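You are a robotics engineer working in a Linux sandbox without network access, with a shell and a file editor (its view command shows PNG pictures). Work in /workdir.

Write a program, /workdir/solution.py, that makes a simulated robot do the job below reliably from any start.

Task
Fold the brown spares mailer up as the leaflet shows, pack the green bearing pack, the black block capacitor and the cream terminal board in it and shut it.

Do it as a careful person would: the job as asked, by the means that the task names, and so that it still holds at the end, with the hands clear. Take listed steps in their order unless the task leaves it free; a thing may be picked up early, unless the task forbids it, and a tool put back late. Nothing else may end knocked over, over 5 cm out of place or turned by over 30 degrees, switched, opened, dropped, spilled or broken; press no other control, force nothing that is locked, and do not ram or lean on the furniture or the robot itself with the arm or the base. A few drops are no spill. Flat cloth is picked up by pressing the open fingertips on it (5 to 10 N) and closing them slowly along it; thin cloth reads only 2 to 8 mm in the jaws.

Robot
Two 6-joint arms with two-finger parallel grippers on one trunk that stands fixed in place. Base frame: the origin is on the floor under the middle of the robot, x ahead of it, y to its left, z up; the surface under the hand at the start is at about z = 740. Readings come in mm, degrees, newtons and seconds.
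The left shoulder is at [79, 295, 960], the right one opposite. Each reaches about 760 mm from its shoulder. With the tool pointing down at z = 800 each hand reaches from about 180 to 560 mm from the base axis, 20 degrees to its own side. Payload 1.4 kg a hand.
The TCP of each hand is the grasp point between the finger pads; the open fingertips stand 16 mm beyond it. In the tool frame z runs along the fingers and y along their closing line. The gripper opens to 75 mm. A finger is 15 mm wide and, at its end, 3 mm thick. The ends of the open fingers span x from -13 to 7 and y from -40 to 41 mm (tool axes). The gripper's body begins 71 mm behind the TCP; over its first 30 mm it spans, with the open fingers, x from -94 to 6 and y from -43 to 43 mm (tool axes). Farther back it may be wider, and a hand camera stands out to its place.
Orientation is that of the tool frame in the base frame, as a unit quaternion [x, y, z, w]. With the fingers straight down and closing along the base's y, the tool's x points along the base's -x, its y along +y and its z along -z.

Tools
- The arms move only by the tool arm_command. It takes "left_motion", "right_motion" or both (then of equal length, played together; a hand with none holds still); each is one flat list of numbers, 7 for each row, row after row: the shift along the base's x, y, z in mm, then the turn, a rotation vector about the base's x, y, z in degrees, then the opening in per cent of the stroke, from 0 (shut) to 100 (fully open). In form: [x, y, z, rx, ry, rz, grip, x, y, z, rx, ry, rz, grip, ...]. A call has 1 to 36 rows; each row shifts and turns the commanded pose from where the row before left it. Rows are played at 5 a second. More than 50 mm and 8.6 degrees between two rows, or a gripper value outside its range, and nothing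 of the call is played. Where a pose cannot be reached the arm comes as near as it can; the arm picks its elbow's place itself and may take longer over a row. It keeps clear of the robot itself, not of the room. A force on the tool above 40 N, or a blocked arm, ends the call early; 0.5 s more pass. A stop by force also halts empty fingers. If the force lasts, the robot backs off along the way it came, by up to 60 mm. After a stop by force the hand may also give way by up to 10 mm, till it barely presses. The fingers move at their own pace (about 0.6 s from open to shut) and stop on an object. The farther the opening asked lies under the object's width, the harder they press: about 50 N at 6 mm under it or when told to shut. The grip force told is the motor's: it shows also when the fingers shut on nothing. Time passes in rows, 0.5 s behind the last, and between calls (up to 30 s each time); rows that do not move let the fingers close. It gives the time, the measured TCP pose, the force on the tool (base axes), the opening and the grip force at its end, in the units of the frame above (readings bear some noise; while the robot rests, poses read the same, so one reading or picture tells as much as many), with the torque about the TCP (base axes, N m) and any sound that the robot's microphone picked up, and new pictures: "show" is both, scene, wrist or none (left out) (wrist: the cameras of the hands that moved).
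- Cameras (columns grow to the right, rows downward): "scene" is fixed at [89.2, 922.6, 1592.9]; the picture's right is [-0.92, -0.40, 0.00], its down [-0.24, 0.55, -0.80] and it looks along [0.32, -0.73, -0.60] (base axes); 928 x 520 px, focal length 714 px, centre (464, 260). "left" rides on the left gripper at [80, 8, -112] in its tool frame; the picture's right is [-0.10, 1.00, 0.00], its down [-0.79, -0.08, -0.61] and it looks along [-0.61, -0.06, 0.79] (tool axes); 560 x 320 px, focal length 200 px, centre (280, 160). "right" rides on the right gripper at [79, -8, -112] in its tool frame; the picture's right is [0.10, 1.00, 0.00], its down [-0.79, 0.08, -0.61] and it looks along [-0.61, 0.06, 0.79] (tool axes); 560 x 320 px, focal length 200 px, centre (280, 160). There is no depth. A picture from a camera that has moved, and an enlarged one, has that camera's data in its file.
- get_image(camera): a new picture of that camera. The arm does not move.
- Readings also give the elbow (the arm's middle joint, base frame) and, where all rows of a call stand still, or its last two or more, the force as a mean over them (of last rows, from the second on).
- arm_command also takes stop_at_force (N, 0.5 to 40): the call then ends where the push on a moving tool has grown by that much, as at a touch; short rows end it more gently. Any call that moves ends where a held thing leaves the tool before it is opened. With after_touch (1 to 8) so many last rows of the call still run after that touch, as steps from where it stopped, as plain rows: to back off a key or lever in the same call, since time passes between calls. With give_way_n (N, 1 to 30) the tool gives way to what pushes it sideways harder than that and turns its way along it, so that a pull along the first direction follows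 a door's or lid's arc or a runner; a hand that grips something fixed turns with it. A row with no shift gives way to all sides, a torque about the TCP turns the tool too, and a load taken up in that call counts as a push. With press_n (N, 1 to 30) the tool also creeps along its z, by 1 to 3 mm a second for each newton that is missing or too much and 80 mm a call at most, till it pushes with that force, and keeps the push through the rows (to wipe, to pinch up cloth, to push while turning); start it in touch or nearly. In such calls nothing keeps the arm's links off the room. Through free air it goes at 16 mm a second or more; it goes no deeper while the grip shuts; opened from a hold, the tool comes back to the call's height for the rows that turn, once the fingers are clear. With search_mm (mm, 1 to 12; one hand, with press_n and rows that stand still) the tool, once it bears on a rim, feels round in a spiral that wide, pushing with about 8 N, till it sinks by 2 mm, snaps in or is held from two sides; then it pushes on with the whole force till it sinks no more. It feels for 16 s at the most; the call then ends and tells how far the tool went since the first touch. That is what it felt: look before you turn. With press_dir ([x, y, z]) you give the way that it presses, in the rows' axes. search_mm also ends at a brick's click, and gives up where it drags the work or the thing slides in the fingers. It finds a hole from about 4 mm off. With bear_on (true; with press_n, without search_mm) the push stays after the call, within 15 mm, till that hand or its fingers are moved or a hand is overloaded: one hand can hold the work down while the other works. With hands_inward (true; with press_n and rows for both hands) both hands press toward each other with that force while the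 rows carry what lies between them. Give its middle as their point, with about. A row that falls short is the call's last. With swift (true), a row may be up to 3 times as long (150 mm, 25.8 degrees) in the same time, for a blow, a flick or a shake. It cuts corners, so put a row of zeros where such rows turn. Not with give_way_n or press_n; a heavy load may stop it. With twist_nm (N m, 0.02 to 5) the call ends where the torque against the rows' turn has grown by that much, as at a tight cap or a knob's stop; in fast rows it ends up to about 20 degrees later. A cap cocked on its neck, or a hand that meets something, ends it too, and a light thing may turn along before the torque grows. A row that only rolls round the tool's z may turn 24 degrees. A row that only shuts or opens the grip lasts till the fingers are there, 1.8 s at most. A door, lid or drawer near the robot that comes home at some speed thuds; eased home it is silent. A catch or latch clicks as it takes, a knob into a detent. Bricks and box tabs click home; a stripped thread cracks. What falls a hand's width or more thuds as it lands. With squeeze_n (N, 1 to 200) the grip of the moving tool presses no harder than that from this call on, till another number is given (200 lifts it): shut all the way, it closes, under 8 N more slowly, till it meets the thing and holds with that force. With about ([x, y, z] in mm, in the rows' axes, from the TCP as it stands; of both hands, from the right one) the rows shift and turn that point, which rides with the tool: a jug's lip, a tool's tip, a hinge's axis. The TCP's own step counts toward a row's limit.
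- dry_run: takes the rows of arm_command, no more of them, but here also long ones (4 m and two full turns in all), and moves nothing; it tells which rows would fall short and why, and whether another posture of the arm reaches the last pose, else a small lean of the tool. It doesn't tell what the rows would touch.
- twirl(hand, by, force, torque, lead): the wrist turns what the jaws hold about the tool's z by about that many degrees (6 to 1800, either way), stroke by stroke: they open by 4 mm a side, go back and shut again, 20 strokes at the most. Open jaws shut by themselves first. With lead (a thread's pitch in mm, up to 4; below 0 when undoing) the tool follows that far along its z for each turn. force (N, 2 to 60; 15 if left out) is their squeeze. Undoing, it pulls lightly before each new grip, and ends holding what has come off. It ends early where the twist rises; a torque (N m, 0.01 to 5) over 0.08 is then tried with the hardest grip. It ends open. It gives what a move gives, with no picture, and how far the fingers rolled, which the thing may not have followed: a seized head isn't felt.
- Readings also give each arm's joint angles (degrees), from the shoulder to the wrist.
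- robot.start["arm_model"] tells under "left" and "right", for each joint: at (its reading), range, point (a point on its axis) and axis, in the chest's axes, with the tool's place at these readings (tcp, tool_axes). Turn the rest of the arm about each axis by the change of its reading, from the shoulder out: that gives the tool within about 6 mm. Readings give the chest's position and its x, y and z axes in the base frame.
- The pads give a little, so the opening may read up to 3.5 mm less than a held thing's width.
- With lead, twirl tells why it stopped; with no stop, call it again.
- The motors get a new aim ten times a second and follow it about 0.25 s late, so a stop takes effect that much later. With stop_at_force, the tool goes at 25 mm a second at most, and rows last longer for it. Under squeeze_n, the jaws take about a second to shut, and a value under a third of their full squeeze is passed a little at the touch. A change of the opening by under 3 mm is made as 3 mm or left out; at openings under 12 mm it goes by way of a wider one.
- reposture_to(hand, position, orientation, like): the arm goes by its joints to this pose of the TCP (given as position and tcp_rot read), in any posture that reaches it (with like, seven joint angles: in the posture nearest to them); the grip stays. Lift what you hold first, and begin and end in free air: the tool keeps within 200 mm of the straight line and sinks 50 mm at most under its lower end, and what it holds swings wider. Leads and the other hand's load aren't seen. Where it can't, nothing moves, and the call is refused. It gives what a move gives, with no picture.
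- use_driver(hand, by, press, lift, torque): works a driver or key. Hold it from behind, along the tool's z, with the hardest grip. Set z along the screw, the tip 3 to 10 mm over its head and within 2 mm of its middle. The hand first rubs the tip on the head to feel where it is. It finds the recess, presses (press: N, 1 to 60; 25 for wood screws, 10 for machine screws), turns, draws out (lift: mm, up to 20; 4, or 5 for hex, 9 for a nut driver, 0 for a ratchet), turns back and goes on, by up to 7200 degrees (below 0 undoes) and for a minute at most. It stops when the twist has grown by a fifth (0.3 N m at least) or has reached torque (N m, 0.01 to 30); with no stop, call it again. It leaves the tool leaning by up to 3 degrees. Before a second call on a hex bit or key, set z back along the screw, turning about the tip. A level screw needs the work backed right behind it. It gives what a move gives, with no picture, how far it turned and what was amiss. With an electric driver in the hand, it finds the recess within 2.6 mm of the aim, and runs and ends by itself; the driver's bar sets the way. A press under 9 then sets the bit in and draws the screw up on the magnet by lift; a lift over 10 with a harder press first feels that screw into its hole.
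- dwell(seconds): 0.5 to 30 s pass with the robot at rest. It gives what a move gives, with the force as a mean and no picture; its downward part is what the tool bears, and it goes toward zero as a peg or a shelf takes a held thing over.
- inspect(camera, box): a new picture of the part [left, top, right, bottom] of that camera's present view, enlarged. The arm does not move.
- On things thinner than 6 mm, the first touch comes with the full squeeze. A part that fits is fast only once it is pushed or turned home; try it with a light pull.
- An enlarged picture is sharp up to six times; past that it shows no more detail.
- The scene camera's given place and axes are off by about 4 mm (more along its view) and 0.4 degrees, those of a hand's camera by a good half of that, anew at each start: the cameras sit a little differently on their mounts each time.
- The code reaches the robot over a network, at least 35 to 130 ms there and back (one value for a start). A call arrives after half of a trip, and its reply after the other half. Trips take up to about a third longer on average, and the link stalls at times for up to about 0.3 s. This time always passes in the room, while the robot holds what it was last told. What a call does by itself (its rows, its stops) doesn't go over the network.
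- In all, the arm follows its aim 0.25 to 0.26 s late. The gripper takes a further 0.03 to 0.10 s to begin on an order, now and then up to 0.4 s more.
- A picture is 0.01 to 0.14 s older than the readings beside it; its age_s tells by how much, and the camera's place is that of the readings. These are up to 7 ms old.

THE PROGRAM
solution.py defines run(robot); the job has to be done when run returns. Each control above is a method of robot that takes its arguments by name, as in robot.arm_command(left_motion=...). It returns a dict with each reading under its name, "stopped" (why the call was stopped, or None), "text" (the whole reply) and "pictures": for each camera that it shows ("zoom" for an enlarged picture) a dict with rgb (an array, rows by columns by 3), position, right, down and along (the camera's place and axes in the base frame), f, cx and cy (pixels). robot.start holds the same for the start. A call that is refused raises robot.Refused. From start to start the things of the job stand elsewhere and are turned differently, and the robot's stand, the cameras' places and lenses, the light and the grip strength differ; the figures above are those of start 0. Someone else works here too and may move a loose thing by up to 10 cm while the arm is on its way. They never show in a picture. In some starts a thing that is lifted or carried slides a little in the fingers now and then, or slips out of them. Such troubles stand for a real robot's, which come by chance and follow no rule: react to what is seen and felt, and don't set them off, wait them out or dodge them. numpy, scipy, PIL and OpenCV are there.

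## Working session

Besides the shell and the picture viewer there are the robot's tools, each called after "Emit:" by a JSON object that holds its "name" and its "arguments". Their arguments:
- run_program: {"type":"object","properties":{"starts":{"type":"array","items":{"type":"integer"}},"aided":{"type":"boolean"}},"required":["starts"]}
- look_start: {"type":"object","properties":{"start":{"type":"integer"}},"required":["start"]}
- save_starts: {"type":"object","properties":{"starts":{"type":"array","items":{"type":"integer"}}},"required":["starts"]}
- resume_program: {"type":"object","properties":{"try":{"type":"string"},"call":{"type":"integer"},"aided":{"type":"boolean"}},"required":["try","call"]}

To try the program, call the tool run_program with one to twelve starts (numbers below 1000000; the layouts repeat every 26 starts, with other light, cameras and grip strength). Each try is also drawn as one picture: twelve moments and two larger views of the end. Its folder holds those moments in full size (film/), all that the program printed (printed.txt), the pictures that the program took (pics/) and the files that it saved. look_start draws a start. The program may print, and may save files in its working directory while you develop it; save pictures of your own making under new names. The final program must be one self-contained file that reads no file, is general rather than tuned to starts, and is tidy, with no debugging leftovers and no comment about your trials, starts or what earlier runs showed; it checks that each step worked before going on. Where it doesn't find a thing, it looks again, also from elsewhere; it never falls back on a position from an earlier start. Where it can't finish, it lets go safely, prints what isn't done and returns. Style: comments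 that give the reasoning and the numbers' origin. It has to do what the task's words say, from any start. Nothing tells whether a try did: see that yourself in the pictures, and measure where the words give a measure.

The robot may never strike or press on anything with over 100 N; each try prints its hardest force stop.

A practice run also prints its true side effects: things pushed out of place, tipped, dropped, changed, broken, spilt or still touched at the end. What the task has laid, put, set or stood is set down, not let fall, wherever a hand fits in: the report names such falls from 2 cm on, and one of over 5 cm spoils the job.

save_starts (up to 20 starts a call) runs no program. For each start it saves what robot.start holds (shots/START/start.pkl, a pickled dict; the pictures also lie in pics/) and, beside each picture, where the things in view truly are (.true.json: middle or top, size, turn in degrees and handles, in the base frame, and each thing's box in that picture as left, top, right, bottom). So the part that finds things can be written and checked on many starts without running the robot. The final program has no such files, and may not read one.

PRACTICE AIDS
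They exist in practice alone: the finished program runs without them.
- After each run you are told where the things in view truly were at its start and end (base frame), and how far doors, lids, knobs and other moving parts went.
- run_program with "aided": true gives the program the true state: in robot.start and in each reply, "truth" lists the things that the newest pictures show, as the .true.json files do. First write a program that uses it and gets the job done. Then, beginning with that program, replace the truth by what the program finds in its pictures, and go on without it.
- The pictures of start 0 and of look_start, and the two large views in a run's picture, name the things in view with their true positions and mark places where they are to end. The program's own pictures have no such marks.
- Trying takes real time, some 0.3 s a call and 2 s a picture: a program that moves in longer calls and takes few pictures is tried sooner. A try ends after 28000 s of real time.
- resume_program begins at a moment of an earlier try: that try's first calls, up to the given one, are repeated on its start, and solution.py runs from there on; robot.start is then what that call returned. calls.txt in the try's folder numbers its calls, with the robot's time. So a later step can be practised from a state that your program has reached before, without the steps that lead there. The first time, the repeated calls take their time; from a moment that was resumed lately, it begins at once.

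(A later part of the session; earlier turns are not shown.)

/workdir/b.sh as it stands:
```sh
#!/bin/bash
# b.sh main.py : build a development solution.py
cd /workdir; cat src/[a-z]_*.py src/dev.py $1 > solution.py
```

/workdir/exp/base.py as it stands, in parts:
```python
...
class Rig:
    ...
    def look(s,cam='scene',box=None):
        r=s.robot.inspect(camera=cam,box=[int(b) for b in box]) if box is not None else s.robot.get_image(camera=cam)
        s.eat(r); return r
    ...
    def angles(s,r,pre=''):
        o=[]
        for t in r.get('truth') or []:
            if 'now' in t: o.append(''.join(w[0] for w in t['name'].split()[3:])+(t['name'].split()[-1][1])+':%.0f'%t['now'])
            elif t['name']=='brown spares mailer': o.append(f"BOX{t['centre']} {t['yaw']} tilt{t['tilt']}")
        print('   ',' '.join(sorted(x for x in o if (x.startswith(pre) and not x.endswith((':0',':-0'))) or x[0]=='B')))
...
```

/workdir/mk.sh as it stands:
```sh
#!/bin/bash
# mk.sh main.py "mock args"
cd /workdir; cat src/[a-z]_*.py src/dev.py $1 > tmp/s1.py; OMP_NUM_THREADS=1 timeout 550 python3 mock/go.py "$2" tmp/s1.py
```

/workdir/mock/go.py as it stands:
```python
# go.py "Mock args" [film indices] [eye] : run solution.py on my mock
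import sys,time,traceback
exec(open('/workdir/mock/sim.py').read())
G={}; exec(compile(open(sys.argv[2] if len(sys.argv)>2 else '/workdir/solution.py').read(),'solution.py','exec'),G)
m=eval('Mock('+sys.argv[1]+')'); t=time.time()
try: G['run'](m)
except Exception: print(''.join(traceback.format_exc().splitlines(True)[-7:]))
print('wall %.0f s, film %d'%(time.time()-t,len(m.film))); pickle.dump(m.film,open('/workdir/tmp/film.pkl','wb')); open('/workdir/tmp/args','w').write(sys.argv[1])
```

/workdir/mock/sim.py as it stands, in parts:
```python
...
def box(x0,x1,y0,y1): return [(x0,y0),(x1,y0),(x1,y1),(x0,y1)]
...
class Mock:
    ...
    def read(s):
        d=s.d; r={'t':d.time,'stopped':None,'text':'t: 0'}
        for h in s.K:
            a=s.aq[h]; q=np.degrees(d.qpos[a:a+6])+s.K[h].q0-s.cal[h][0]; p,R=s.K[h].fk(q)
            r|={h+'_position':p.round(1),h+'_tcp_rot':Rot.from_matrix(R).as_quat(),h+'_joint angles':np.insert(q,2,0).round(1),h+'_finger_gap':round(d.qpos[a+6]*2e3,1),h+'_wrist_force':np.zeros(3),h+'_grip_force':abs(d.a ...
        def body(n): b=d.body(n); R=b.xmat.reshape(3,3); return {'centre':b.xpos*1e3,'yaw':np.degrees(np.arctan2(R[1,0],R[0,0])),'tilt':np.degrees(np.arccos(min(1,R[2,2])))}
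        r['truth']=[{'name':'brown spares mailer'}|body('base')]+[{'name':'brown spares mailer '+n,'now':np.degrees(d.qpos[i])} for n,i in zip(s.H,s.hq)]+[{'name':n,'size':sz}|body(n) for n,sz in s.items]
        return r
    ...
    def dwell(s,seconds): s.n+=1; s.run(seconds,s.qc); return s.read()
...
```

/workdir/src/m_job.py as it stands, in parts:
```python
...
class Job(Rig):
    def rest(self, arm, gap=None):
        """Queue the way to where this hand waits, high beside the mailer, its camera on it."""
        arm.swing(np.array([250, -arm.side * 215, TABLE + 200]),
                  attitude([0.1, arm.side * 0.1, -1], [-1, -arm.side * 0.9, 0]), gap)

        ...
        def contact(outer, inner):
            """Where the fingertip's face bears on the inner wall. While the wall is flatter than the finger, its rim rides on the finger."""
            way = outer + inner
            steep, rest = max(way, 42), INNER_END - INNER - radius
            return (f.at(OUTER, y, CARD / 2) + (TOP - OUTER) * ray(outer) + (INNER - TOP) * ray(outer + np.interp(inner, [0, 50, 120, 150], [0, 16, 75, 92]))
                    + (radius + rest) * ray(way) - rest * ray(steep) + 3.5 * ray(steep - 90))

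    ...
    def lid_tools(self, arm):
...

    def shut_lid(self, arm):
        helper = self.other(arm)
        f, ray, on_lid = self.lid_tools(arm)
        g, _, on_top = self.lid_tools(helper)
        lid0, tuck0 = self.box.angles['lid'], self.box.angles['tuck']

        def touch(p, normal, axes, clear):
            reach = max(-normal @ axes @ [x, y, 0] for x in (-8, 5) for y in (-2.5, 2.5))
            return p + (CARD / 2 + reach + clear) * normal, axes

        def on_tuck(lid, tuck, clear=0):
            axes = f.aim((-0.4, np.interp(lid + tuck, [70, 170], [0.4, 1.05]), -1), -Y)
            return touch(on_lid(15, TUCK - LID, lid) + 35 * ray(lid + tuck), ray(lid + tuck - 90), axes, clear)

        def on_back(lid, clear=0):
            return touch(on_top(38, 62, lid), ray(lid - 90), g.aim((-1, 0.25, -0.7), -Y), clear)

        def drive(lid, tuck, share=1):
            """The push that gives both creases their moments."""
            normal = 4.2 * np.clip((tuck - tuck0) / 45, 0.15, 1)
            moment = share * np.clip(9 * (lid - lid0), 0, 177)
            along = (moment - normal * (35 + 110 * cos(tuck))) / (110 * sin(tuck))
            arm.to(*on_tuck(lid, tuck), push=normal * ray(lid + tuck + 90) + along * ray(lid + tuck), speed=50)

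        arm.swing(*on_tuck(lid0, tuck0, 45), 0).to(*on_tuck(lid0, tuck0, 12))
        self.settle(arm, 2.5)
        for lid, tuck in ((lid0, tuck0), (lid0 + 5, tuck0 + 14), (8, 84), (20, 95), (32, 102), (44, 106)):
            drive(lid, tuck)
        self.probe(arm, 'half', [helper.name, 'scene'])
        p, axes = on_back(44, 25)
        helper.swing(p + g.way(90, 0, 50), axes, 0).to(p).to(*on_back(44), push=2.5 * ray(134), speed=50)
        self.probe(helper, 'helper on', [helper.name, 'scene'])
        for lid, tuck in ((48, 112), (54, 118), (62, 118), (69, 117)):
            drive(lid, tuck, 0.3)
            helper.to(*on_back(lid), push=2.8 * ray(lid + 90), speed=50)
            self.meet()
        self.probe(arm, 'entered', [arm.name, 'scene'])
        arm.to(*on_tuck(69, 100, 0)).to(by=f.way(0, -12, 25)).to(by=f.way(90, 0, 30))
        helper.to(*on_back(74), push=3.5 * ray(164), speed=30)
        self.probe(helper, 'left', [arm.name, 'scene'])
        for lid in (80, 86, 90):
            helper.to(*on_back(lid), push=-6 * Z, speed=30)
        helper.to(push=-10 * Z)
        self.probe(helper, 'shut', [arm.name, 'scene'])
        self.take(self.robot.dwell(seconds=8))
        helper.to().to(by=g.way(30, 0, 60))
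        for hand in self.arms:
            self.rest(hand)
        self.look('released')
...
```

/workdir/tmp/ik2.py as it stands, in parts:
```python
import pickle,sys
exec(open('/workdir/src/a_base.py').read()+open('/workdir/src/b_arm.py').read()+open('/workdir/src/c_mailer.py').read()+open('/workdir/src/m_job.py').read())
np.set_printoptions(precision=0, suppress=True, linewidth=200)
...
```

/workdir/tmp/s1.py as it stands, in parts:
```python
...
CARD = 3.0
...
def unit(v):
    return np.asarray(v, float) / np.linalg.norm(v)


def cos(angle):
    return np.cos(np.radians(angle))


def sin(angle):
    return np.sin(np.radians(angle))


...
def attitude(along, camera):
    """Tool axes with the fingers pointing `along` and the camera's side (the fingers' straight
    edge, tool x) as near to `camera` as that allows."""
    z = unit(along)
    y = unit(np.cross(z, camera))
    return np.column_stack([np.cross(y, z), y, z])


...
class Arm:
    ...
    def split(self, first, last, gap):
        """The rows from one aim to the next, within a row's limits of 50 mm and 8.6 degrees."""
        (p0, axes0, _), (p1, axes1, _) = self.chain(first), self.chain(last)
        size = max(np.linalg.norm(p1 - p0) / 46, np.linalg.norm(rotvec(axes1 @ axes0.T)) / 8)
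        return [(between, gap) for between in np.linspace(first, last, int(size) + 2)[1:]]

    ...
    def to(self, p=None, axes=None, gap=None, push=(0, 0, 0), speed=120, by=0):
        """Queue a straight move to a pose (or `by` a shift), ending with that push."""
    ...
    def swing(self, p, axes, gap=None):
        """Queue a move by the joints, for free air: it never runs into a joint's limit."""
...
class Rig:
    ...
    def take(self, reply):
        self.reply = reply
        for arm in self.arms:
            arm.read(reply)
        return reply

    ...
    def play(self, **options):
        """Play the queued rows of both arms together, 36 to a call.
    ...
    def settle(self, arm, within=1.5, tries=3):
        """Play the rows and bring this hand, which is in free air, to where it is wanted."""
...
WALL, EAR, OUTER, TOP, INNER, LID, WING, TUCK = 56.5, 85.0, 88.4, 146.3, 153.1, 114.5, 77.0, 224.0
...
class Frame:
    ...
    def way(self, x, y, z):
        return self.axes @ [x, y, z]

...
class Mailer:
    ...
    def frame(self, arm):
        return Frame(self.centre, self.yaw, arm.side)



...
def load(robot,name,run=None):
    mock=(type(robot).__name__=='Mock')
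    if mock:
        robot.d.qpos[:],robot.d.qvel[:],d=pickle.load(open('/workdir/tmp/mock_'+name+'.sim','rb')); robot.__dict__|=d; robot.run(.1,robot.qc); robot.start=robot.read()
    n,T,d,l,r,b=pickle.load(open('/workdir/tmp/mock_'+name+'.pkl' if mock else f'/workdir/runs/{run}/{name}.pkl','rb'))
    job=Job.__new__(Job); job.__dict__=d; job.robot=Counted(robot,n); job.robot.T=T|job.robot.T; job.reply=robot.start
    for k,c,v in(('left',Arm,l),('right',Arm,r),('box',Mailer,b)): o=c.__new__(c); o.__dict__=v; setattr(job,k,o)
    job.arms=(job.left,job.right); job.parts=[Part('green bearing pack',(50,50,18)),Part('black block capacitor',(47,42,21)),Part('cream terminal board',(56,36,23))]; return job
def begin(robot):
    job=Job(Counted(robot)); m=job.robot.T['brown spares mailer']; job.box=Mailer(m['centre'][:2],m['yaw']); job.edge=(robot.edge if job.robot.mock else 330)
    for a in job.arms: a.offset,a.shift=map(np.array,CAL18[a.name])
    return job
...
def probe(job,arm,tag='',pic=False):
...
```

Emit:
{"name": "resume_program", "arguments": {"try": "047_start18", "call": 230, "aided": true}}

```text
start 18: the program ran to its end; ended at 549 s after 68 calls; force stops 0; side effects: none; picture: runs/051_start18/film.png
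truly, at the start (base frame, mm): brown spares mailer middle [469.0, -72.0, 741.0], turned -87.0 degrees; green bearing pack middle [523.0, 262.0, 749.0], turned -70.0 degrees; brown spares mailer inside top [473.0, -72.0, 743.0], turned -87.0 degrees; black block capacitor middle [696.0, 104.0, 750.0], turned 13.0 degrees; cream terminal board middle [407.0, -386.0, 751.0], turned -152.0 degrees; brown spares mailer right front ear middle [391.0, -186.0, 741.0], turned to -0.0 degrees (shut 90.0, open 0.0); brown spares mailer front wall middle [384.0, -76.0, 741.0], turned to 0.0 degrees (shut 90.0, open 0.0); brown spares mailer right outer wall middle [475.0, -189.0, 741.0], turned to -0.0 degrees (shut 90.0, open 0.0); brown spares mailer left front ear middle [380.0, 33.0, 741.0], turned to -0.0 degrees (shut 90.0, open 0.0); brown spares mailer right wall top middle [477.0, -222.0, 741.0], turned to 0.0 degrees (shut 90.0, open 0.0); brown spares mailer right inner wall middle [478.0, -254.0, 741.0], turned to 0.0 degrees (shut 90.0, open 0.0); brown spares mailer left outer wall middle [463.0, 45.0, 741.0], turned to -0.0 degrees (shut 90.0, open 0.0); brown spares mailer right back ear middle [559.0, -178.0, 741.0], turned to 0.0 degrees (shut 90.0, open 0.0); brown spares mailer back wall middle [555.0, -68.0, 741.0], turned to -0.0 degrees (shut 90.0, open 0.0); brown spares mailer left wall top middle [462.0, 78.0, 741.0], turned to 0.0 degrees (shut 90.0, open 0.0); brown spares mailer left inner wall middle [460.0, 109.0, 741.0], turned to 0.0 degrees (shut 90.0, open 0.0)
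truly, at the end (base frame, mm): brown spares mailer middle [414.0, 14.0, 741.0], turned -76.0 degrees; green bearing pack middle [401.0, 60.0, 752.0], turned -165.0 degrees; brown spares mailer inside top [418.0, 15.0, 743.0], turned -76.0 degrees; black block capacitor middle [413.0, 5.0, 753.0], turned -165.0 degrees; cream terminal board middle [425.0, -34.0, 754.0], turned 14.0 degrees; brown spares mailer tuck flap middle [363.0, 1.0, 865.0], turned to 53.7 degrees (shut 90.0, open 0.0); brown spares mailer right lid wing middle [432.0, -60.0, 820.0], turned to 93.6 degrees (shut 90.0, open 0.0); brown spares mailer front wall middle [359.0, 0.0, 770.0], turned to 89.6 degrees (shut 90.0, open 0.0); brown spares mailer right wall top middle [435.0, -69.0, 800.0], turned to 82.9 degrees (shut 90.0, open 0.0); brown spares mailer right outer wall middle [435.0, -72.0, 771.0], turned to 89.6 degrees (shut 90.0, open 0.0); brown spares mailer lid middle [428.0, 17.0, 835.0], turned to 48.4 degrees (shut 90.0, open 0.0); brown spares mailer left lid wing middle [395.0, 87.0, 820.0], turned to 93.2 degrees (shut 90.0, open 0.0); brown spares mailer left wall top middle [393.0, 96.0, 800.0], turned to 83.4 degrees (shut 90.0, open 0.0); brown spares mailer left front ear middle [363.0, 89.0, 769.0], turned to 89.5 degrees (shut 90.0, open 0.0); brown spares mailer left outer wall middle [393.0, 100.0, 771.0], turned to 89.6 degrees (shut 90.0, open 0.0); brown spares mailer left inner wall middle [394.0, 93.0, 772.0], turned to 95.8 degrees (shut 90.0, open 0.0)
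truly, parts that move: brown spares mailer right front ear turns from 90 (shut) to 0 (open) degrees: -0 at the start, -0 to 89.5 on the way, 89.5 at the end; brown spares mailer front wall turns from 90 (shut) to 0 (open) degrees: 0 at the start, 0 to 89.6 on the way, 89.6 at the end; brown spares mailer right outer wall turns from 90 (shut) to 0 (open) degrees: -0 at the start, -0 to 89.7 on the way, 89.6 at the end; brown spares mailer left front ear turns from 90 (shut) to 0 (open) degrees: -0 at the start, -0 to 89.5 on the way, 89.5 at the end; brown spares mailer right wall top turns from 90 (shut) to 0 (open) degrees: 0 at the start, 0 to 83.2 on the way, 82.9 at the end; brown spares mailer right inner wall turns from 90 (shut) to 0 (open) degrees: 0 at the start, 0 to 97.2 on the way, 96.3 at the end; brown spares mailer left outer wall turns from 90 (shut) to 0 (open) degrees: -0 at the start, -0 to 89.7 on the way, 89.6 at the end; brown spares mailer right back ear turns from 90 (shut) to 0 (open) degrees: 0 at the start, 0 to 89.5 on the way, 89.5 at the end
6,-83,tilt0) LLW93
      l tip [137.2  45.4 121.8] miss [-2.4 -6.  -2.3] F [-1.  -0.6 -0.5] read [1.5 1.5 4.3] dq [ 0.3  0.3  0.2  1.  -0.7 -1. ]
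      green bearing pack [-48.3   0.9  12. ] yaw -90 tilt 0
[] c259 t479 box(382,6,-83,tilt0) 
[] c261 t484 box(382,6,-83,tilt0) 
CHECKPOINT wings call 261
[] c262 t484 box(382,6,-83,tilt0) 
[straddled] c266 t488 box(382,6,-83,tilt0) 
      l tip [ 14.3  98.7 191. ] miss [ 0.7 -2.2 -2.8] F [ 0.4 -0.8  0.8] read [ 1.2  0.1 -2.8] dq [0.2 0.2 0.1 0.4 0.3 0.3]
[tuck pinched] c269 t495 box(391,8,-84,tilt0) lid-7 tuck32
      l tip [ 12.3  66.1 190.1] miss [  2.9  -4.  -15.5] F [-0.4  0.8 -2.3] read [ 3.  -4.1 -2.7] dq [ 0.   1.5  0.2  0.7 -0.3 -0.4]
[tuck folded] c272 t498 box(391,7,-83,tilt1) lid-12 tuck94
      l tip [ 11.5  66.7 168.7] miss [ 3.6  0.5 -1.3] F [ 0.4  0.2 -3.3] read [ 0.6 -0.6 -6.7] dq [-0.2  0.1  0.3 -0.1  0.3 -0.6]
      green bearing pack [-47.5  -1.2  12. ] yaw -89 tilt 0
      black block capacitor [ 8.9 -1.1 13. ] yaw -88 tilt 0
      cream terminal board [48.5  1.1 14. ] yaw 90 tilt 0
[tuck] c275 t508 box(390,7,-83,tilt0) lid-8 tuck54
[flaps] c277 t511 box(390,7,-83,tilt0) 
CHECKPOINT flaps call 277
[half] c281 t518 box(398,8,-81,tilt0) lid63 tuck66
      r tip [ 18.3 -51.7 104.2] miss [-5.   2.9  6.1] F [-0.2  2.8 -2.4] read [-1.1  1.3 -4.2] dq [ 0.5 -0.4  0.  -1.2  0.4  0.4]
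[helper on] c284 t524 box(398,8,-81,tilt0) 
      l tip [39.4 -0.7 98.2] miss [-1.8 13.3 10.7] F [ 1.1 -0.6 -0. ] read [-0.9 -0.2 -3.2] dq [-0.5 -0.6 -0.9 -1.6  0.2 -0.4]
[entered] c287 t526 box(414,14,-76,tilt0) lid79 tuck60
      r tip [ 13.8 -61.6  74.8] miss [ -3.8 -13.7 -11.6] F [-0.9  3.  -1.6] read [-1.4  2.8 -7.1] dq [ 0.6  0.7  0.6  1.2 -2.1  0. ]
  !! 288 right hand out of reach, approached as far as the arm can: row 2 (row 2: the arm would meet the robot's body; short by 4.0 mm and 1.0 degrees)
[left] c290 t527 box(414,14,-76,tilt0) tuck54
      l tip [ 39.4 -23.2  77.3] miss [-2.6  2.2  4.4] F [ 0.3 -1.  -2.4] read [-1.5 -0.8 -7.1] dq [-0.  -0.1 -0.4 -0.6 -0.7 -0.5]
[shut] c293 t530 box(414,14,-76,tilt0) 
      l tip [ 34.6 -19.   73.5] miss [ 2.7 -5.9 -9.9] F [ -1.4  -0.5 -13.3] read [ -2.9   2.5 -16.1] dq [ 0.4  0.6 -0.2  2.5  0.9 -1.1]
      green bearing pack [-47.8  -1.5  12. ] yaw -89 tilt 0
      black block capacitor [ 8.5 -3.1 13. ] yaw -89 tilt 0
      cream terminal board [ 49.5 -20.6  14. ] yaw 85 tilt 0
[released] c296 t543 box(414,14,-76,tilt0) lid48
[later] c298 t548 box(414,14,-76,tilt0) BW91
```

```bash
cd /workdir && grep -n "def __init__" -A6 mock/sim.py | cut -c1-250 | head -30; python3 - <<'E'
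s=open('src/m_job.py').read()
a=s.index("    def shut_lid(self, arm):")
s=s[:a]+'''    def shut_lid(self, arm):
        f, ray, on_lid = self.lid_tools(arm)
        lid0, tuck0 = self.box.angles['lid'], self.box.angles['tuck']

        def on_tuck(lid, tuck, radius=43, clear=0):
            return (on_lid(8, TUCK - LID, lid) + radius * ray(lid + tuck)
                    + (CARD / 2 + clear) * ray(lid + tuck - 90))

        def on_back(lid):
            return on_lid(8, 78, lid) + CARD / 2 * ray(lid - 90)

        def pose(front, rear):
            """The hand whose fingertips' inner edges are at these points."""
            across = unit(rear - front)
            down = f.way(0, across @ Z, -across @ f.way(0, 1, 0))
            axes = attitude(down * cos(22) - f.way(sin(22), 0, 0), f.way(1, 0, 0))
            return (front + rear) / 2 - 5 * axes[:, 0], axes, np.linalg.norm(rear - front)

        def single(*contact):
            return pose(on_tuck(*contact), on_tuck(*contact) + 56 * ray(-85))

        arm.swing(*single(lid0, tuck0, 43, 45)).to(*single(lid0, tuck0, 43, 10))
        self.settle(arm, 2)
        for lid, tuck, force in ((lid0, tuck0, 0), (lid0 + 12, tuck0 + 2, 0.7), (lid0 + 22, tuck0 + 9, 1.5),
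                                 (lid0 + 29, tuck0 + 21, 2.6), (27, 89, 3.6)):
            arm.to(*single(lid, tuck), push=force * ray(lid + tuck + 90), speed=50)
            if self.more: self.probe(arm, f'{lid:.0f} {tuck:.0f}', [arm.name])
        for lid, tuck, radius in ((34, 100, 43), (44, 108, 43), (54, 113, 43), (64, 114, 42), (72, 110, 28)):
            arm.to(*pose(on_tuck(lid, tuck, radius), on_back(lid)), push=-3.5 * Z + 1.5 * ray(-90), speed=50)
            if self.more or lid > 60: self.probe(arm, f'{lid:.0f} {tuck:.0f}', [arm.name])
        for lid in (76, 84, 91):
            arm.to(*pose(on_back(lid) + 72 * ray(95), on_back(lid)), push=-6 * Z, speed=40)
        arm.to(push=-9 * Z)
        self.probe(arm, 'shut', [arm.name, 'scene'])
        self.take(self.robot.dwell(seconds=8))
        arm.to().to(by=60 * Z, speed=60)
        self.rest(arm)
        self.look('released')
        self.take(self.robot.dwell(seconds=10))
        self.look('later')
'''
open('src/m_job.py','w').write(s)
E
cat > t/c.py <<'E'
def run(robot):
    job=begin(robot); job.more=True; job.rest(job.left); job.rest(job.right); job.look(); job.shut_lid(job.right)
E
grep -n "rigid\|angles" mock/sim.py | cut -c1-260
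```

```text
25:    def __init__(s,blank=(400,0,-90),edge=335,items=(),cal=CAL18,start=18,K=1.1,mu=.85,angles={},mt=.9,rigid=False):
26-        R={'front wall':89.5,'back wall':89,**{a+b:v for a in('left ','right ') for b,v in(('front ear',89.5),('back ear',89.5),('outer wall',89.6),('wall top',86),('inner wall',94))}} if rigid else {}; angles=R|angles
27-        st=pickle.load(open(f'/workdir/shots/{start}/start.pkl','rb')); s.cal=cal; s.edge=edge; s.K={h:Kin(st,h) for h in cal}; s.P=panels(); s.V={}; A=[]
28-        def mesh(name,V,ex,mass=0):
29-            V=np.array(V,float)/1000; s.V[name]=V; A.append(f'<mesh name="{name}" vertex="{S(V)}"/>'); return f'<geom name="{name}" type="mesh" mesh="{name}" mass="{mass}" {ex}/>'
30-        def blk(x,y,z): return [(a,b,c) for a in x for b in y for c in z]
31-        def cyl(a,b,r):
25:    def __init__(s,blank=(400,0,-90),edge=335,items=(),cal=CAL18,start=18,K=1.1,mu=.85,angles={},mt=.9,rigid=False):
26:        R={'front wall':89.5,'back wall':89,**{a+b:v for a in('left ','right ') for b,v in(('front ear',89.5),('back ear',89.5),('outer wall',89.6),('wall top',86),('inner wall',94))}} if rigid else {}; angles=R|angles
60:        s.hj=np.array([m.joint(n).id for n in s.H]); s.M=np.array([s.P[n][3]*K/1e3 for n in s.H]); s.rest=np.array([angles.get(n,0.) for n in s.H],float); s.hi=s.rest/.57+12; s.lo=s.rest-12; s.crept=s.rest*.1; d.qpos[s.hq]=np.radians(s.rest)
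87:            r|={h+'_position':p.round(1),h+'_tcp_rot':Rot.from_matrix(R).as_quat(),h+'_joint angles':np.insert(q,2,0).round(1),h+'_finger_gap':round(d.qpos[a+6]*2e3,1),h+'_wrist_force':np.zeros(3),h+'_grip_force':abs(d.actuator_force[6+7*(h=='right')])/2}
```

```bash
cd /workdir && A="blank=(400,0,-90),edge=330,rigid=True,angles={'lid':-8,'tuck':54,'right lid wing':93,'left lid wing':93},items=[('green bearing pack',(50,50,18),(398,-3,0)),('black block capacitor',(47,42,21),(398,44,0)),('cream terminal board',(56,36,23),(398,-47,0))]"; ./mk.sh t/c.py "$A,mu=.6,mt=.7" 2>&1 | cut -c1-200
```

```text
      green bearing pack [ 3. -2. 12.] yaw 90 tilt 0
      black block capacitor [-44.   -2.   13.5] yaw 90 tilt 0
      cream terminal board [47.  -2.  14.5] yaw 90 tilt 0
[] c1 t2 box(400,-0,-90,tilt0) BW89 FW90 LBE89 LFE90 LIW94 LLW93 LOW90 LWT86 lid-8 RBE89 RFE90 RIW94 RLW93 ROW90 RWT86 tuck54
                                                                                  ^^^^^^^^^^^^^^^^^^^
  File "solution.py", line 1056, in shut_lid
    along = (moment - normal * (35 + 110 * cos(tuck))) / (110 * sin(tuck))
    ^^^^^^^^^^^^^^^^^^^^^^^^^^^^^^^^^^^
  File "solution.py", line 228, in swing
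    raise OutOfReach(f"the {self.name} hand can't reach {np.round(p)}")
OutOfReach: the right hand can't reach [502.  -3. 976.]

wall 1 s, film 9
```

```bash
cd /workdir && python3 - <<'E'
s=open('src/m_job.py').read()
s=s.replace("""        def single(*contact):
            return pose(on_tuck(*contact), on_tuck(*contact) + 56 * ray(-85))

        arm.swing(*single(lid0, tuck0, 43, 45)).to(*single(lid0, tuck0, 43, 10))""","""        def single(lid, tuck, clear=0):
            front = on_tuck(lid, tuck, np.interp(lid, [0, 25], [40, 43]), clear + np.interp(lid, [0, 25], [1.5, 0]))
            return pose(front, front + 56 * ray(np.interp(lid, [-5, 27], [-68, -86])))

        arm.swing(*single(lid0, tuck0, 32)).to(*single(lid0, tuck0, 10))""")
open('src/m_job.py','w').write(s)
E
A="blank=(400,0,-90),edge=330,rigid=True,angles={'lid':-8,'tuck':54,'right lid wing':93,'left lid wing':93},items=[('green bearing pack',(50,50,18),(398,-3,0)),('black block capacitor',(47,42,21),(398,44,0)),('cream terminal board',(56,36,23),(398,-47,0))]"; ./mk.sh t/c.py "$A,mu=.6,mt=.7" 2>&1 | cut -c1-200
```

```text
      green bearing pack [ 3. -2. 12.] yaw 90 tilt 0
      black block capacitor [-44.   -2.   13.5] yaw 90 tilt 0
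      cream terminal board [47.  -2.  14.5] yaw 90 tilt 0
[] c1 t2 box(400,-0,-90,tilt0) BW89 FW90 LBE89 LFE90 LIW94 LLW93 LOW90 LWT86 lid-8 RBE89 RFE90 RIW94 RLW93 ROW90 RWT86 tuck54
[-8 54] c3 t5 box(400,0,-90,tilt0) 
      f21 hits: Rtip/tuck 0
      r tip [  3.5  71.7 210.3] miss [-0.1 -0.5 -0.3] F [ 0.  -0.1  0.1] read [0. 0. 0.] dq [ 0.   0.  -0.   0.1 -0.1 -0. ]
[4 56] c4 t7 box(400,0,-90,tilt0) lid4 tuck61
      f26 hits: Rtip/tuck 1
      r tip [  3.5  42.1 200.3] miss [-0.1 -0.   0.9] F [ 0.1 -0.5 -0.2] read [0. 0. 0.] dq [ 0.  -0.1 -0.1  0.1  0.   0. ]
[14 63] c5 t8 box(400,0,-90,tilt0) lid14 tuck66
      f30 hits: Rtip/tuck 1
      r tip [  3.6  17.3 183.9] miss [-0.2  0.3  1.2] F [ 0.2 -0.5 -0.8] read [0. 0. 0.] dq [ 0.  -0.  -0.2  0.1  0.  -0. ]
[21 75] c6 t9 box(401,0,-90,tilt0) lid22 tuck77
      f34 hits: Rtip/tuck 2
      r tip [  3.8   1.8 161.7] miss [-0.4  1.   2.7] F [ 0.2  0.2 -1.8] read [0. 0. 0.] dq [ 0.  -0.3 -0.1  0.   0.1 -0.1]
[27 89] c7 t10 box(401,0,-90,tilt0) lid28 tuck91
      f38 hits: Rtip/tuck 3
      r tip [  3.8  -2.9 142.1] miss [-0.4 -1.3  1.3] F [ 0.1  1.2 -2.6] read [0. 0. 0.] dq [ 0.1 -0.1 -0.1  0.4 -0.2 -0.1]
[34 100] c8 t11 box(401,0,-90,tilt0) lid38 tuck95
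      f41 hits: lid/Rtip 4, Rtip/tuck 5
      r tip [  3.6 -14.6 123.3] miss [-0.4  2.9  1.3] F [-0.1  1.9 -3.9] read [0. 0. 0.] dq [-0.  -0.2  0.1 -0.5  0.4 -0.1]
[44 108] c9 t12 box(402,0,-90,tilt0) lid57 tuck88
      f45 hits: lid/Rtip 4, Rtip/tuck 4
      r tip [  3.9 -32.5 102.2] miss [-0.3 12.2  8.4] F [ 0.8  2.7 -2. ] read [0. 0. 0.] dq [-0.4 -0.5 -0.4 -1.3  1.7 -0.6]
[54 113] c10 t13 box(406,-0,-90,tilt0) lid68 tuck86
      f48 hits: lid/Rtip 5, Rtip/tuck 5
      r tip [  4.9 -41.8  84.7] miss [-2.3 11.4 11.3] F [ 0.7  2.2 -1.4] read [0. 0. 0.] dq [-0.3 -0.6 -0.5 -1.5  1.7 -0.5]
[64 114] c11 t14 box(409,-1,-89,tilt0) lid77 tuck80
      f51 hits: lid/Rtip 5, Rtip/tuck 6
      r tip [  5.6 -48.5  69.5] miss [-3.3 10.3 12.2] F [ 0.4  2.4 -1.7] read [0. 0. 0.] dq [-0.3 -0.5 -0.4 -1.8  1.6 -0.5]
[72 110] c12 t15 box(413,-0,-89,tilt0) lid81 tuck63
      f54 hits: lid/Rtip 4, Rtip/tuck 5
      r tip [  5.7 -52.4  68.8] miss [-3.4  6.4  8.1] F [ 0.4  1.4 -1.8] read [0. 0. 0.] dq [-0.1 -0.5 -0.4 -0.9  0.7 -0.3]
[shut] c13 t17 box(415,-0,-89,tilt0) lid88 tuck34
      f65 hits: lid/Rtip 12, Rtip/tuck 1
      r tip [  7.  -67.6  63.3] miss [-5.  -4.1 -4.9] F [ -1.6   0.1 -11.8] read [0. 0. 0.] dq [ 0.2  0.8  0.1 -0.8 -1.5  0.1]
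      green bearing pack [  4.4 -14.4  12. ] yaw 90 tilt 0
      black block capacitor [-42.6 -13.9  13.6] yaw 89 tilt 0
      cream terminal board [ 48.8 -14.7  14.5] yaw 90 tilt 0
[released] c15 t29 box(416,1,-89,tilt0) lid54 tuck47
      f85 hits: lid/Rtip 12, Rtip/tuck 1
[later] c16 t39 box(416,1,-89,tilt0) 
wall 18 s, film 87
```

```bash
cd /workdir && cat mock/view.py | head -30; sed -n 56,110p mock/sim.py | cut -c1-420
```

```text
# view.py "indices" "eye offset" 
import sys
exec(open('/workdir/mock/sim.py').read())
m=eval('Mock('+open('/workdir/tmp/args').read()+')'); m.film=pickle.load(open('/workdir/tmp/film.pkl','rb')); idx=list(eval(sys.argv[1]))
at=m.film[idx[0]][1][:3]*1e3+[0,0,50]; m.sheet(idx,at+(eval(sys.argv[2]) if len(sys.argv)>2 else (-450,-300,380)),at,cols=min(3,len(idx)))
        ex=''.join(f'<exclude body1="{a} outer wall" body2="{b} wall"/>' for a in('left','right') for b in('front','back'))
        eq=''.join(f'<joint joint1="{h}f1" joint2="{h}f-1" solref=".004 1"/>' for h in cal)+''.join(f'<joint joint1="{n}" polycoef="{np.radians(v)} 0 0 0 0" solref=".004 1" solimp=".99 .999 .001"/>' for n,v in R.items())
        s.m=m=mujoco.MjModel.from_xml_string(f'<mujoco><option timestep=".002" integrator="implicitfast" cone="elliptic" impratio="20"/><default><geom solref=".004 1" solimp=".99 .999 .001"/></default><asset>{"".join(A)}</asset><worldbody>{X}</worldbody><equality>{eq}</equality><actuator>{act}</actuator></mujoco>')
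        s.d=d=mujoco.MjData(m); s.H=[n for n in s.P if n!='base']; s.hq=np.array([m.joint(n).qposadr[0] for n in s.H]); s.aq={h:m.joint(h+'0').qposadr[0] for h in cal}
        s.hj=np.array([m.joint(n).id for n in s.H]); s.M=np.array([s.P[n][3]*K/1e3 for n in s.H]); s.rest=np.array([angles.get(n,0.) for n in s.H],float); s.hi=s.rest/.57+12; s.lo=s.rest-12; s.crept=s.rest*.1; d.qpos[s.hq]=np.radians(s.rest)
        s.qc={h:s.K[h].q0.copy() for h in cal}; s.cmd={h:s.K[h].fk(s.qc[h]) for h in cal}; s.g={h:75. for h in cal}; s.gs=dict(s.g); s.sq={h:50 for h in cal}
        for h in cal: d.qpos[s.aq[h]:s.aq[h]+6]=np.radians(cal[h][0]); d.qpos[s.aq[h]+6:s.aq[h]+8]=.0375
        s.trace=None; s.film=[]; s.hits={}; s.n=0; s.run(.3,s.qc); s.start=dict(st)|s.read()
    def run(s,T,q1):
        m,d=s.m,s.d; q0=dict(s.qc); n=int(round(T/.02)); f=np.zeros(6)
        for i in range(1,n+1):
            for a,h in enumerate(('left','right')):
                d.ctrl[7*a:7*a+6]=np.radians(q0[h]+(q1[h]-q0[h])*i/n+s.cal[h][0]-s.K[h].q0+[0,.25,-.05,.15,0,0])
                s.gs[h]+=np.clip(s.g[h]-s.gs[h],-2.5,2.5); d.ctrl[7*a+6]=(s.gs[h]-(3 if s.gs[h]==0 else 0))/2e3; m.actuator_forcerange[7*a+6]=[-2*min(50,s.sq[h]),100]
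            t=np.degrees(d.qpos[s.hq]); up=np.maximum(0,t-s.hi); dn=np.maximum(0,s.lo-t); cr=np.where(np.abs(t-s.rest)>12,np.maximum(0,.2*np.abs(t-s.rest)-s.crept),0)*.02/7; s.crept+=cr
            s.rest+=.57*(up-dn)+np.sign(t-s.rest)*cr; s.hi+=up-dn; s.lo=np.where(dn>0,s.lo-dn,np.where(up+cr>0,np.minimum(s.rest-12,t),s.lo)); m.qpos_spring[s.hq]=np.radians(s.rest); m.jnt_stiffness[s.hj]=s.M*(1+s.hi/1000)/np.radians(np.maximum(np.maximum(18,7+.43*s.hi),np.abs(t-s.rest)))
            mujoco.mj_step(m,d,10)
            if i%2==0:
                F={}
                for c in range(d.ncon):
                    a,b=sorted(m.geom(int(g)).name.split('#')[0] for g in d.contact[c].geom)
                    if any(x.split()[-1] in('tip','finger','body','motor','motor5','stalk','camera','wrist','fore','upper') for x in(a,b)): mujoco.mj_contactForce(m,d,c,f); F[a,b]=F.get((a,b),0)+f[0]
                for k,v in F.items(): s.hits[k]=max(s.hits.get(k,0),v)
        if s.trace:
            h=s.trace; a=s.aq[h]; p,R=s.K[h].fk(np.degrees(d.qpos[a:a+6])+s.K[h].q0); b=d.body('base'); B=b.xmat.reshape(3,3)
            print('    f%d'%len(s.film),B.T@(p+R[:,2]*16+s.cal[h][1]-b.xpos*1e3)+[0,0,1.5],' '.join(f'{a}/{b} {v:.0f}' for (a,b),v in F.items()).replace('right ','R').replace('left ','L'))
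        s.qc=dict(q1); s.film.append((s.n,d.qpos.copy()))
    def read(s):
        d=s.d; r={'t':d.time,'stopped':None,'text':'t: 0'}
        for h in s.K:
            a=s.aq[h]; q=np.degrees(d.qpos[a:a+6])+s.K[h].q0-s.cal[h][0]; p,R=s.K[h].fk(q)
            r|={h+'_position':p.round(1),h+'_tcp_rot':Rot.from_matrix(R).as_quat(),h+'_joint angles':np.insert(q,2,0).round(1),h+'_finger_gap':round(d.qpos[a+6]*2e3,1),h+'_wrist_force':np.zeros(3),h+'_grip_force':abs(d.actuator_force[6+7*(h=='right')])/2}
        def body(n): b=d.body(n); R=b.xmat.reshape(3,3); return {'centre':b.xpos*1e3,'yaw':np.degrees(np.arctan2(R[1,0],R[0,0])),'tilt':np.degrees(np.arccos(min(1,R[2,2])))}
        r['truth']=[{'name':'brown spares mailer'}|body('base')]+[{'name':'brown spares mailer '+n,'now':np.degrees(d.qpos[i])} for n,i in zip(s.H,s.hq)]+[{'name':n,'size':sz}|body(n) for n,sz in s.items]
        return r
    def arm_command(s,left_motion=None,right_motion=None,squeeze_n=None,**k):
        M={h:np.reshape(v,(-1,7)) for h,v in(('left',left_motion),('right',right_motion)) if v is not None}; s.n+=1
        for h,v in M.items():
            if len(v)>36 or np.linalg.norm(v[:,:3],axis=1).max()>50 or np.linalg.norm(v[:,3:6],axis=1).max()>8.6: raise Refused('row too long')
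            if squeeze_n: s.sq[h]=squeeze_n
        for i in range(len(next(iter(M.values())))):
            q=dict(s.qc)
            for h,v in M.items():
                s.cmd[h]=(s.cmd[h][0]+v[i,:3],rv(v[i,3:6])@s.cmd[h][1]); q[h],e=s.K[h].ik(*s.cmd[h],q[h]); s.g[h]=v[i,6]*.75
                if e>1: print('MOCK: row short',h,e)
            s.run(.2,q)
        s.run(.5,s.qc); return s.read()
    def dwell(s,seconds): s.n+=1; s.run(seconds,s.qc); return s.read()
    def get_image(s,**k): s.n+=1; return s.read()
    def report(s):
        o=', '.join(f"{a}/{b} {v:.0f}".replace('right ','R').replace('left ','L') for (a,b),v in sorted(s.hits.items()) if v>.25); s.hits={}; return o
    def draw(s,qpos,eye,at,W=400,H=300,f=620):
        d=mujoco.MjData(s.m); d.qpos[:]=qpos; mujoco.mj_kinematics(s.m,d); al=unit(np.subtract(at,eye)); rt=unit(np.cross(al,[0,0,1.])); C=np.c_[rt,np.cross(al,rt),al]
        im=np.full((H,W,3),200,'u1'); Z=np.zeros((H,W),'f4'); uu,vv=np.meshgrid((np.arange(W)-W/2)/f,(np.arange(H)-H/2)/f)
        for n,V in s.V.items():
```

```bash
cd /workdir && python3 - <<'E'
s=open('mock/sim.py').read()
s=s.replace("        if s.trace:\n","""        if s.trace=='lid':
            o=[]
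            for c in range(d.ncon):
                N=[m.geom(int(g)).name.split('#')[0] for g in d.contact[c].geom]
                if 'table' in N or not any(n in('lid','tuck','left lid wing','right lid wing') for n in N): continue
                n=[n for n in N if n in('lid','tuck','left lid wing','right lid wing')][0]; b=d.body(n); B=b.xmat.reshape(3,3); mujoco.mj_contactForce(m,d,c,f); Fw=d.contact[c].frame.reshape(3,3).T@f[:3]*(1 if N[1]==n else -1)
                if f[0]>.05: o.append(f"{n}/{[x for x in N if x!=n][0]} at {B.T@(d.contact[c].pos-b.xpos)*1e3} F {B.T@Fw}")
            print('    f%d'%len(s.film),'lid %.0f tuck %.0f gap %.1f'%(*(np.degrees(d.qpos[m.joint(n).qposadr[0]]) for n in('lid','tuck')),d.qpos[s.aq['right']+6]*2e3),*o)
        elif s.trace:
""")
open('mock/sim.py','w').write(s)
E
cat > t/c.py <<'E'
def run(robot):
    job=begin(robot); job.more=True; job.rest(job.left); job.rest(job.right); job.look(); robot.trace='lid'; job.shut_lid(job.right)
E
A="blank=(400,0,-90),edge=330,rigid=True,angles={'lid':-8,'tuck':54,'right lid wing':93,'left lid wing':93},items=[('green bearing pack',(50,50,18),(398,-3,0)),('black block capacitor',(47,42,21),(398,44,0)),('cream terminal board',(56,36,23),(398,-47,0))]"; ./mk.sh t/c.py "$A,mu=.6,mt=.7" 2>&1 | grep "^    f" | sed -n 22,50p | cut -c1-220
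```

```text
    f30 lid 14 tuck 66 gap 56.0 tuck/right tip at [  8.2 269.   -1.5] F [0.2 0.4 0.8]
    f31 lid 16 tuck 67 gap 56.0 tuck/right tip at [  8.4 269.6  -1.5] F [0.2 0.3 1. ]
    f32 lid 18 tuck 73 gap 56.0 tuck/right tip at [  8.4 269.6  -1.5] F [0.3 0.2 1.4]
    f33 lid 21 tuck 76 gap 56.0 tuck/right tip at [  8.4 269.6  -1.5] F [0.3 0.3 1.6]
    f34 lid 22 tuck 77 gap 56.0 tuck/right tip at [  8.4 267.1  -1.5] F [0.2 0.3 1.8]
    f35 lid 23 tuck 80 gap 56.0 tuck/right tip at [  8.4 267.1  -1.5] F [0.  0.2 2. ]
    f36 lid 25 tuck 85 gap 56.0 tuck/right tip at [  8.4 267.1  -1.5] F [0.2 0.2 2.4]
    f37 lid 26 tuck 90 gap 56.0 tuck/right tip at [  8.4 267.1  -1.5] F [0.1 0.3 2.8]
    f38 lid 28 tuck 91 gap 56.1 tuck/right tip at [  8.4 267.1  -1.5] F [0.1 0.4 2.8]
    f39 lid 30 tuck 95 gap 51.0 tuck/right tip at [  8.4 267.2  -1.5] F [0.3 0.5 3.1]
    f40 lid 36 tuck 96 gap 51.3 tuck/right tip at [  8.4 266.2  -1.5] F [0.2 0.4 3.2]
    f41 lid 38 tuck 95 gap 51.3 lid/right tip at [  8.3 192.9  -1.5] F [-0.3 -1.7  3.4] tuck/right tip at [  8.4 264.9  -1.5] F [-0.1 -1.9  3.4]
    f42 lid 48 tuck 93 gap 47.5 lid/right tip at [  8.3 191.9  -1.5] F [0.1 1.1 1.9] tuck/right tip at [  8.6 257.9  -1.5] F [ 1.  -0.9  3.8]
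    f43 lid 52 tuck 90 gap 47.3 lid/right tip at [  8.3 194.2  -1.5] F [-0.1  1.1  1.8] tuck/right tip at [  8.6 257.9  -1.5] F [ 1.4 -1.   3.5]
    f44 lid 56 tuck 87 gap 47.4 lid/right tip at [  8.2 195.8  -1.5] F [-0.3  0.4  0.9] tuck/right tip at [  8.7 258.1  -1.4] F [ 1.9 -0.4  3.2]
    f45 lid 57 tuck 88 gap 47.3 tuck/right tip at [  8.9 258.5  -1.5] F [0.8 0.3 3.2]
    f46 lid 61 tuck 88 gap 44.9 lid/right tip at [  8.6 197.8  -1.5] F [-0.4  0.2  1.9] tuck/right tip at [  9.1 257.3  -1.5] F [ 1.7 -1.1  3.4]
    f47 lid 67 tuck 87 gap 45.0 lid/right tip at [  8.9 199.1  -1.5] F [0.4 0.8 2.4] tuck/right tip at [  9.7 257.8  -1.4] F [ 1.1 -1.6  3.2]
    f48 lid 68 tuck 86 gap 44.9 lid/right tip at [  9.2 200.7  -1.5] F [0.2 0.5 0.8] tuck/right tip at [  9.9 258.5  -1.5] F [ 0.5 -0.4  3.1]
    f49 lid 70 tuck 86 gap 43.7 lid/right tip at [  9.5 202.3  -1.5] F [-0.3  0.6  2. ] tuck/right tip at [ 10.1 258.2  -1.5] F [ 1.3 -1.3  3.1]
    f50 lid 75 tuck 83 gap 43.6 lid/right tip at [  9.6 203.6  -1.3] F [1.2 1.  2.5] tuck/right tip at [ 10.4 258.4  -1.2] F [ 0.3 -2.1  3.5]
    f51 lid 77 tuck 80 gap 43.7 tuck/front wall at [ 72.3 251.4   1.5] F [-0.  -0.1 -0.5] tuck/front wall at [-72.3 251.4   1.5] F [-0.  -0.1 -0.5] lid/right tip at [  9.8 205.3  -1.5] F [0.2 0.7 1.1] tuck/right tip at [
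    f52 lid 81 tuck 71 gap 36.8 lid/right tip at [ 10.  209.9  -1.5] F [ 0.5 -0.6  1.6] tuck/right tip at [ 10.6 252.   -1.5] F [-0.3 -1.1  1.9]
    f53 lid 81 tuck 65 gap 36.8 lid/right tip at [ 10.3 209.3  -1.5] F [ 0.1 -0.9  1.5] tuck/right tip at [ 10.4 250.5  -1.5] F [-0.2 -1.1  1.9]
    f54 lid 81 tuck 63 gap 36.8 lid/right tip at [ 10.4 209.3  -1.5] F [ 0.4 -0.5  1.4] tuck/right tip at [ 10.4 250.   -1.5] F [ 0.1 -0.6  1. ]
    f55 lid 76 tuck 63 gap 61.7 tuck/right tip at [ 10.9 269.6  -1.5] F [-0.   0.5  0.8]
    f56 lid 73 tuck 55 gap 72.0 lid/right tip at [ 11.6 197.9  -1.5] F [-0.  -0.3  1.4]
    f57 lid 74 tuck 55 gap 72.1 lid/right tip at [ 11.6 197.9  -1.5] F [0.3 0.3 1.5]
    f58 lid 78 tuck 55 gap 72.1 lid/right tip at [ 11.6 197.9  -1.5] F [0.1 1.  1.6]
```

```bash
cd /workdir && python3 - <<'E'
s=open('src/m_job.py').read()
a=s.index("    def shut_lid(self, arm):")
s=s[:a]+'''    def shut_lid(self, arm):
        f, ray, on_lid = self.lid_tools(arm)
        lid0, tuck0 = self.box.angles['lid'], self.box.angles['tuck']
        lead = np.zeros(3)

        def on_tuck(lid, tuck, radius=43, clear=0):
            return (on_lid(8, TUCK - LID, lid) + radius * ray(lid + tuck)
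                    + (CARD / 2 + clear) * ray(lid + tuck - 90))

        def on_back(lid):
            return on_lid(8, TUCK - LID - 43, lid) + CARD / 2 * ray(lid - 90)

        def pose(front, pitch, gap=50):
            """The hand whose front fingertip's inner edge is at this point."""
            axes = attitude(ray(180 + pitch) * cos(22) - f.way(sin(22), 0, 0), f.way(1, 0, 0))
            return front + gap / 2 * ray(pitch - 90) - 5 * axes[:, 0], axes, gap

        def follow(p, axes, gap, push, tries):
            for _ in range(tries):
                arm.to(p + lead, axes, gap, push, speed=50)
                self.play()
                miss = f.way(*(f.axes.T @ (p - arm.pose()[0]) * [0, 1, 1]))
                print('        miss', f.axes.T @ miss, 'lead', f.axes.T @ lead)
                lead[:] = np.clip(lead + 0.7 * miss, -14, 14)
                if np.linalg.norm(miss) < 2:
                    break

        arm.swing(*pose(on_tuck(lid0, tuck0, 40, 32), 22)).to(*pose(on_tuck(lid0, tuck0, 40, 10), 22))
        self.settle(arm, 2)
        for lid, tuck, pitch, normal, along in ((lid0, tuck0, 22, 0, 0), (lid0 + 12, tuck0 + 2, 20, 0.7, 0), (lid0 + 22, tuck0 + 9, 18, 1.5, 0),
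                                 (lid0 + 29, tuck0 + 21, 16, 2.4, 0), (25, 89, 14, 3.1, 0.3), (28, 101, 10, 3.6, 0.9), (31, 113, 4, 3.9, 1.5)):
            front = on_tuck(lid, tuck, *((40, 1.5) if tuck < 80 else (43, 0)))
            follow(*pose(front, pitch), normal * ray(lid + tuck + 90) + along * ray(lid + tuck), 3 if tuck > 110 else 1)
            if self.more: self.probe(arm, f'{lid:.0f} {tuck:.0f}', [arm.name])
        for lid in (36, 45, 53, 60, 65):
            follow(*pose(on_tuck(lid, 113), lid - 33.5), -2.6 * Z + 0.8 * ray(-90), 2)
            if self.more: self.probe(arm, f'{lid:.0f}', [arm.name])
        for lid, pitch, gap in ((70, 24, 52), (75, 14, 62), (82, 4, 72), (91, 0, 72)):
            p, axes, gap = pose(on_back(lid) - gap * ray(pitch - 90), pitch, gap)
            arm.to(p + lead, axes, gap, push=np.r_[-5 * Z, np.cross(gap / 2 * ray(pitch - 90), -5 * Z)], speed=40)
            if self.more: self.probe(arm, f'{lid:.0f}', [arm.name])
        arm.to(push=-9 * Z)
        self.probe(arm, 'shut', [arm.name, 'scene'])
        self.take(self.robot.dwell(seconds=8))
        arm.to().to(by=60 * Z, speed=60)
        self.rest(arm)
        self.look('released')
        self.take(self.robot.dwell(seconds=10))
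        self.look('later')
'''
open('src/m_job.py','w').write(s)
E
cat > t/c.py <<'E'
def run(robot):
    job=begin(robot); job.more=True; job.rest(job.left); job.rest(job.right); job.look(); job.shut_lid(job.right)
E
A="blank=(400,0,-90),edge=330,rigid=True,angles={'lid':-8,'tuck':54,'right lid wing':93,'left lid wing':93},items=[('green bearing pack',(50,50,18),(398,-3,0)),('black block capacitor',(47,42,21),(398,44,0)),('cream terminal board',(56,36,23),(398,-47,0))]"; ./mk.sh t/c.py "$A,mu=.6,mt=.7" 2>&1 | grep -v "r tip" | cut -c1-200
```

```text
      green bearing pack [ 3. -2. 12.] yaw 90 tilt 0
      black block capacitor [-44.   -2.   13.5] yaw 90 tilt 0
      cream terminal board [47.  -2.  14.5] yaw 90 tilt 0
[] c1 t2 box(400,-0,-90,tilt0) BW89 FW90 LBE89 LFE90 LIW94 LLW93 LOW90 LWT86 lid-8 RBE89 RFE90 RIW94 RLW93 ROW90 RWT86 tuck54
        miss [ 0.  -0.5 -0.3] lead [0. 0. 0.]
[-8 54] c3 t5 box(400,0,-90,tilt0) 
        miss [ 0. -0.  1.] lead [ 0.  -0.3 -0.2]
[4 56] c4 t7 box(400,0,-90,tilt0) lid4 tuck61
      f26 hits: Rtip/tuck 1
        miss [0.  1.5 2. ] lead [ 0.  -0.3  0.5]
[14 63] c5 t8 box(400,0,-90,tilt0) lid15 tuck66
      f30 hits: Rtip/tuck 1
        miss [0.  0.1 0.7] lead [0.  0.7 1.9]
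[21 75] c6 t9 box(400,0,-90,tilt0) lid22 tuck75
      f34 hits: Rtip/tuck 2
        miss [ 0.   0.4 -0.7] lead [0.  0.8 2.4]
[25 89] c7 t10 box(400,0,-90,tilt0) lid27 tuck86
      f37 hits: Rtip/tuck 3
        miss [0.  2.7 0.2] lead [-0.   1.   1.9]
[28 101] c8 t11 box(400,0,-90,tilt0) lid31 tuck97
      f40 hits: Rtip/tuck 3
        miss [ 0.   1.3 -1.1] lead [-0.   2.9  2.1]
[31 113] c9 t12 box(400,0,-90,tilt0) lid33 tuck110
      f43 hits: Rtip/tuck 4
        miss [ 0.   2.4 -2.3] lead [0.  3.8 1.3]
        miss [ 0.   1.8 -1. ] lead [ 0.   5.5 -0.2]
[36] c11 t13 box(400,0,-90,tilt0) lid38
      f47 hits: lid/Rtip 5, Rtip/tuck 4
        miss [0.  2.3 2.9] lead [ 0.   6.7 -0.9]
        miss [0.  2.  1.3] lead [0.  8.3 1.1]
[45] c13 t15 box(401,0,-90,tilt0) lid49
      f52 hits: lid/Rtip 7, Rtip/tuck 5
        miss [0.  1.7 1.5] lead [0.  9.7 2. ]
        miss [0.  1.8 1.1] lead [ 0.  10.9  3.1]
[53] c15 t16 box(402,0,-90,tilt0) lid57 tuck107
      f57 hits: lid/Rtip 6, Rtip/tuck 4
        miss [0.  0.5 2.5] lead [ 0.  12.1  3.8]
        miss [0.  0.6 2.2] lead [-0.  12.5  5.6]
[60] c17 t18 box(405,-0,-89,tilt0) lid65 tuck103
      f61 hits: lid/Rtip 6, Rtip/tuck 6
        miss [ 0.  -0.   1.9] lead [-0.  12.9  7.1]
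[65] c18 t18 box(406,-0,-89,tilt0) lid70
      f63 hits: lid/Rtip 4, Rtip/tuck 4
[70] c19 t19 box(407,-0,-89,tilt0) tuck101
      f67 hits: lid/Rtip 5, Rtip/tuck 3
[75] c20 t20 box(407,-0,-89,tilt0) 
      f70 hits: lid/Rtip 8
[82] c21 t21 box(407,-0,-89,tilt0) lid79 tuck97
      f73 hits: lid/Rtip 5
[91] c22 t22 box(407,-0,-89,tilt0) lid90 tuck89
      f75 hits: lid/Rtip 4
[shut] c23 t23 box(407,-0,-89,tilt0) lid93 tuck86
      f78 hits: lid/Rtip 6
      green bearing pack [ 3.6 -6.6 12. ] yaw 90 tilt 0
      black block capacitor [-43.7  -6.3  13.5] yaw 90 tilt 0
      cream terminal board [47.8 -6.8 14.5] yaw 90 tilt 0
[released] c25 t35 box(407,-0,-89,tilt0) 
      f98 hits: lid/Rtip 7
[later] c26 t45 box(407,-0,-89,tilt0) 
wall 22 s, film 100
```

```bash
cd /workdir && cat > t/a.py <<'E'
def run(robot):
    job=load(robot,'flaps','051_start18'); job.more=True
    job.look()
    job.shut_lid(job.right)
E
sed -i "s/if self.more: self.probe(arm, f'{lid:.0f} {tuck:.0f}', \[arm.name\])/if self.more and tuck > 70: self.probe(arm, f'{lid:.0f} {tuck:.0f}', [arm.name])/" src/m_job.py; ./b.sh t/a.py
```

```text
(no output)
```

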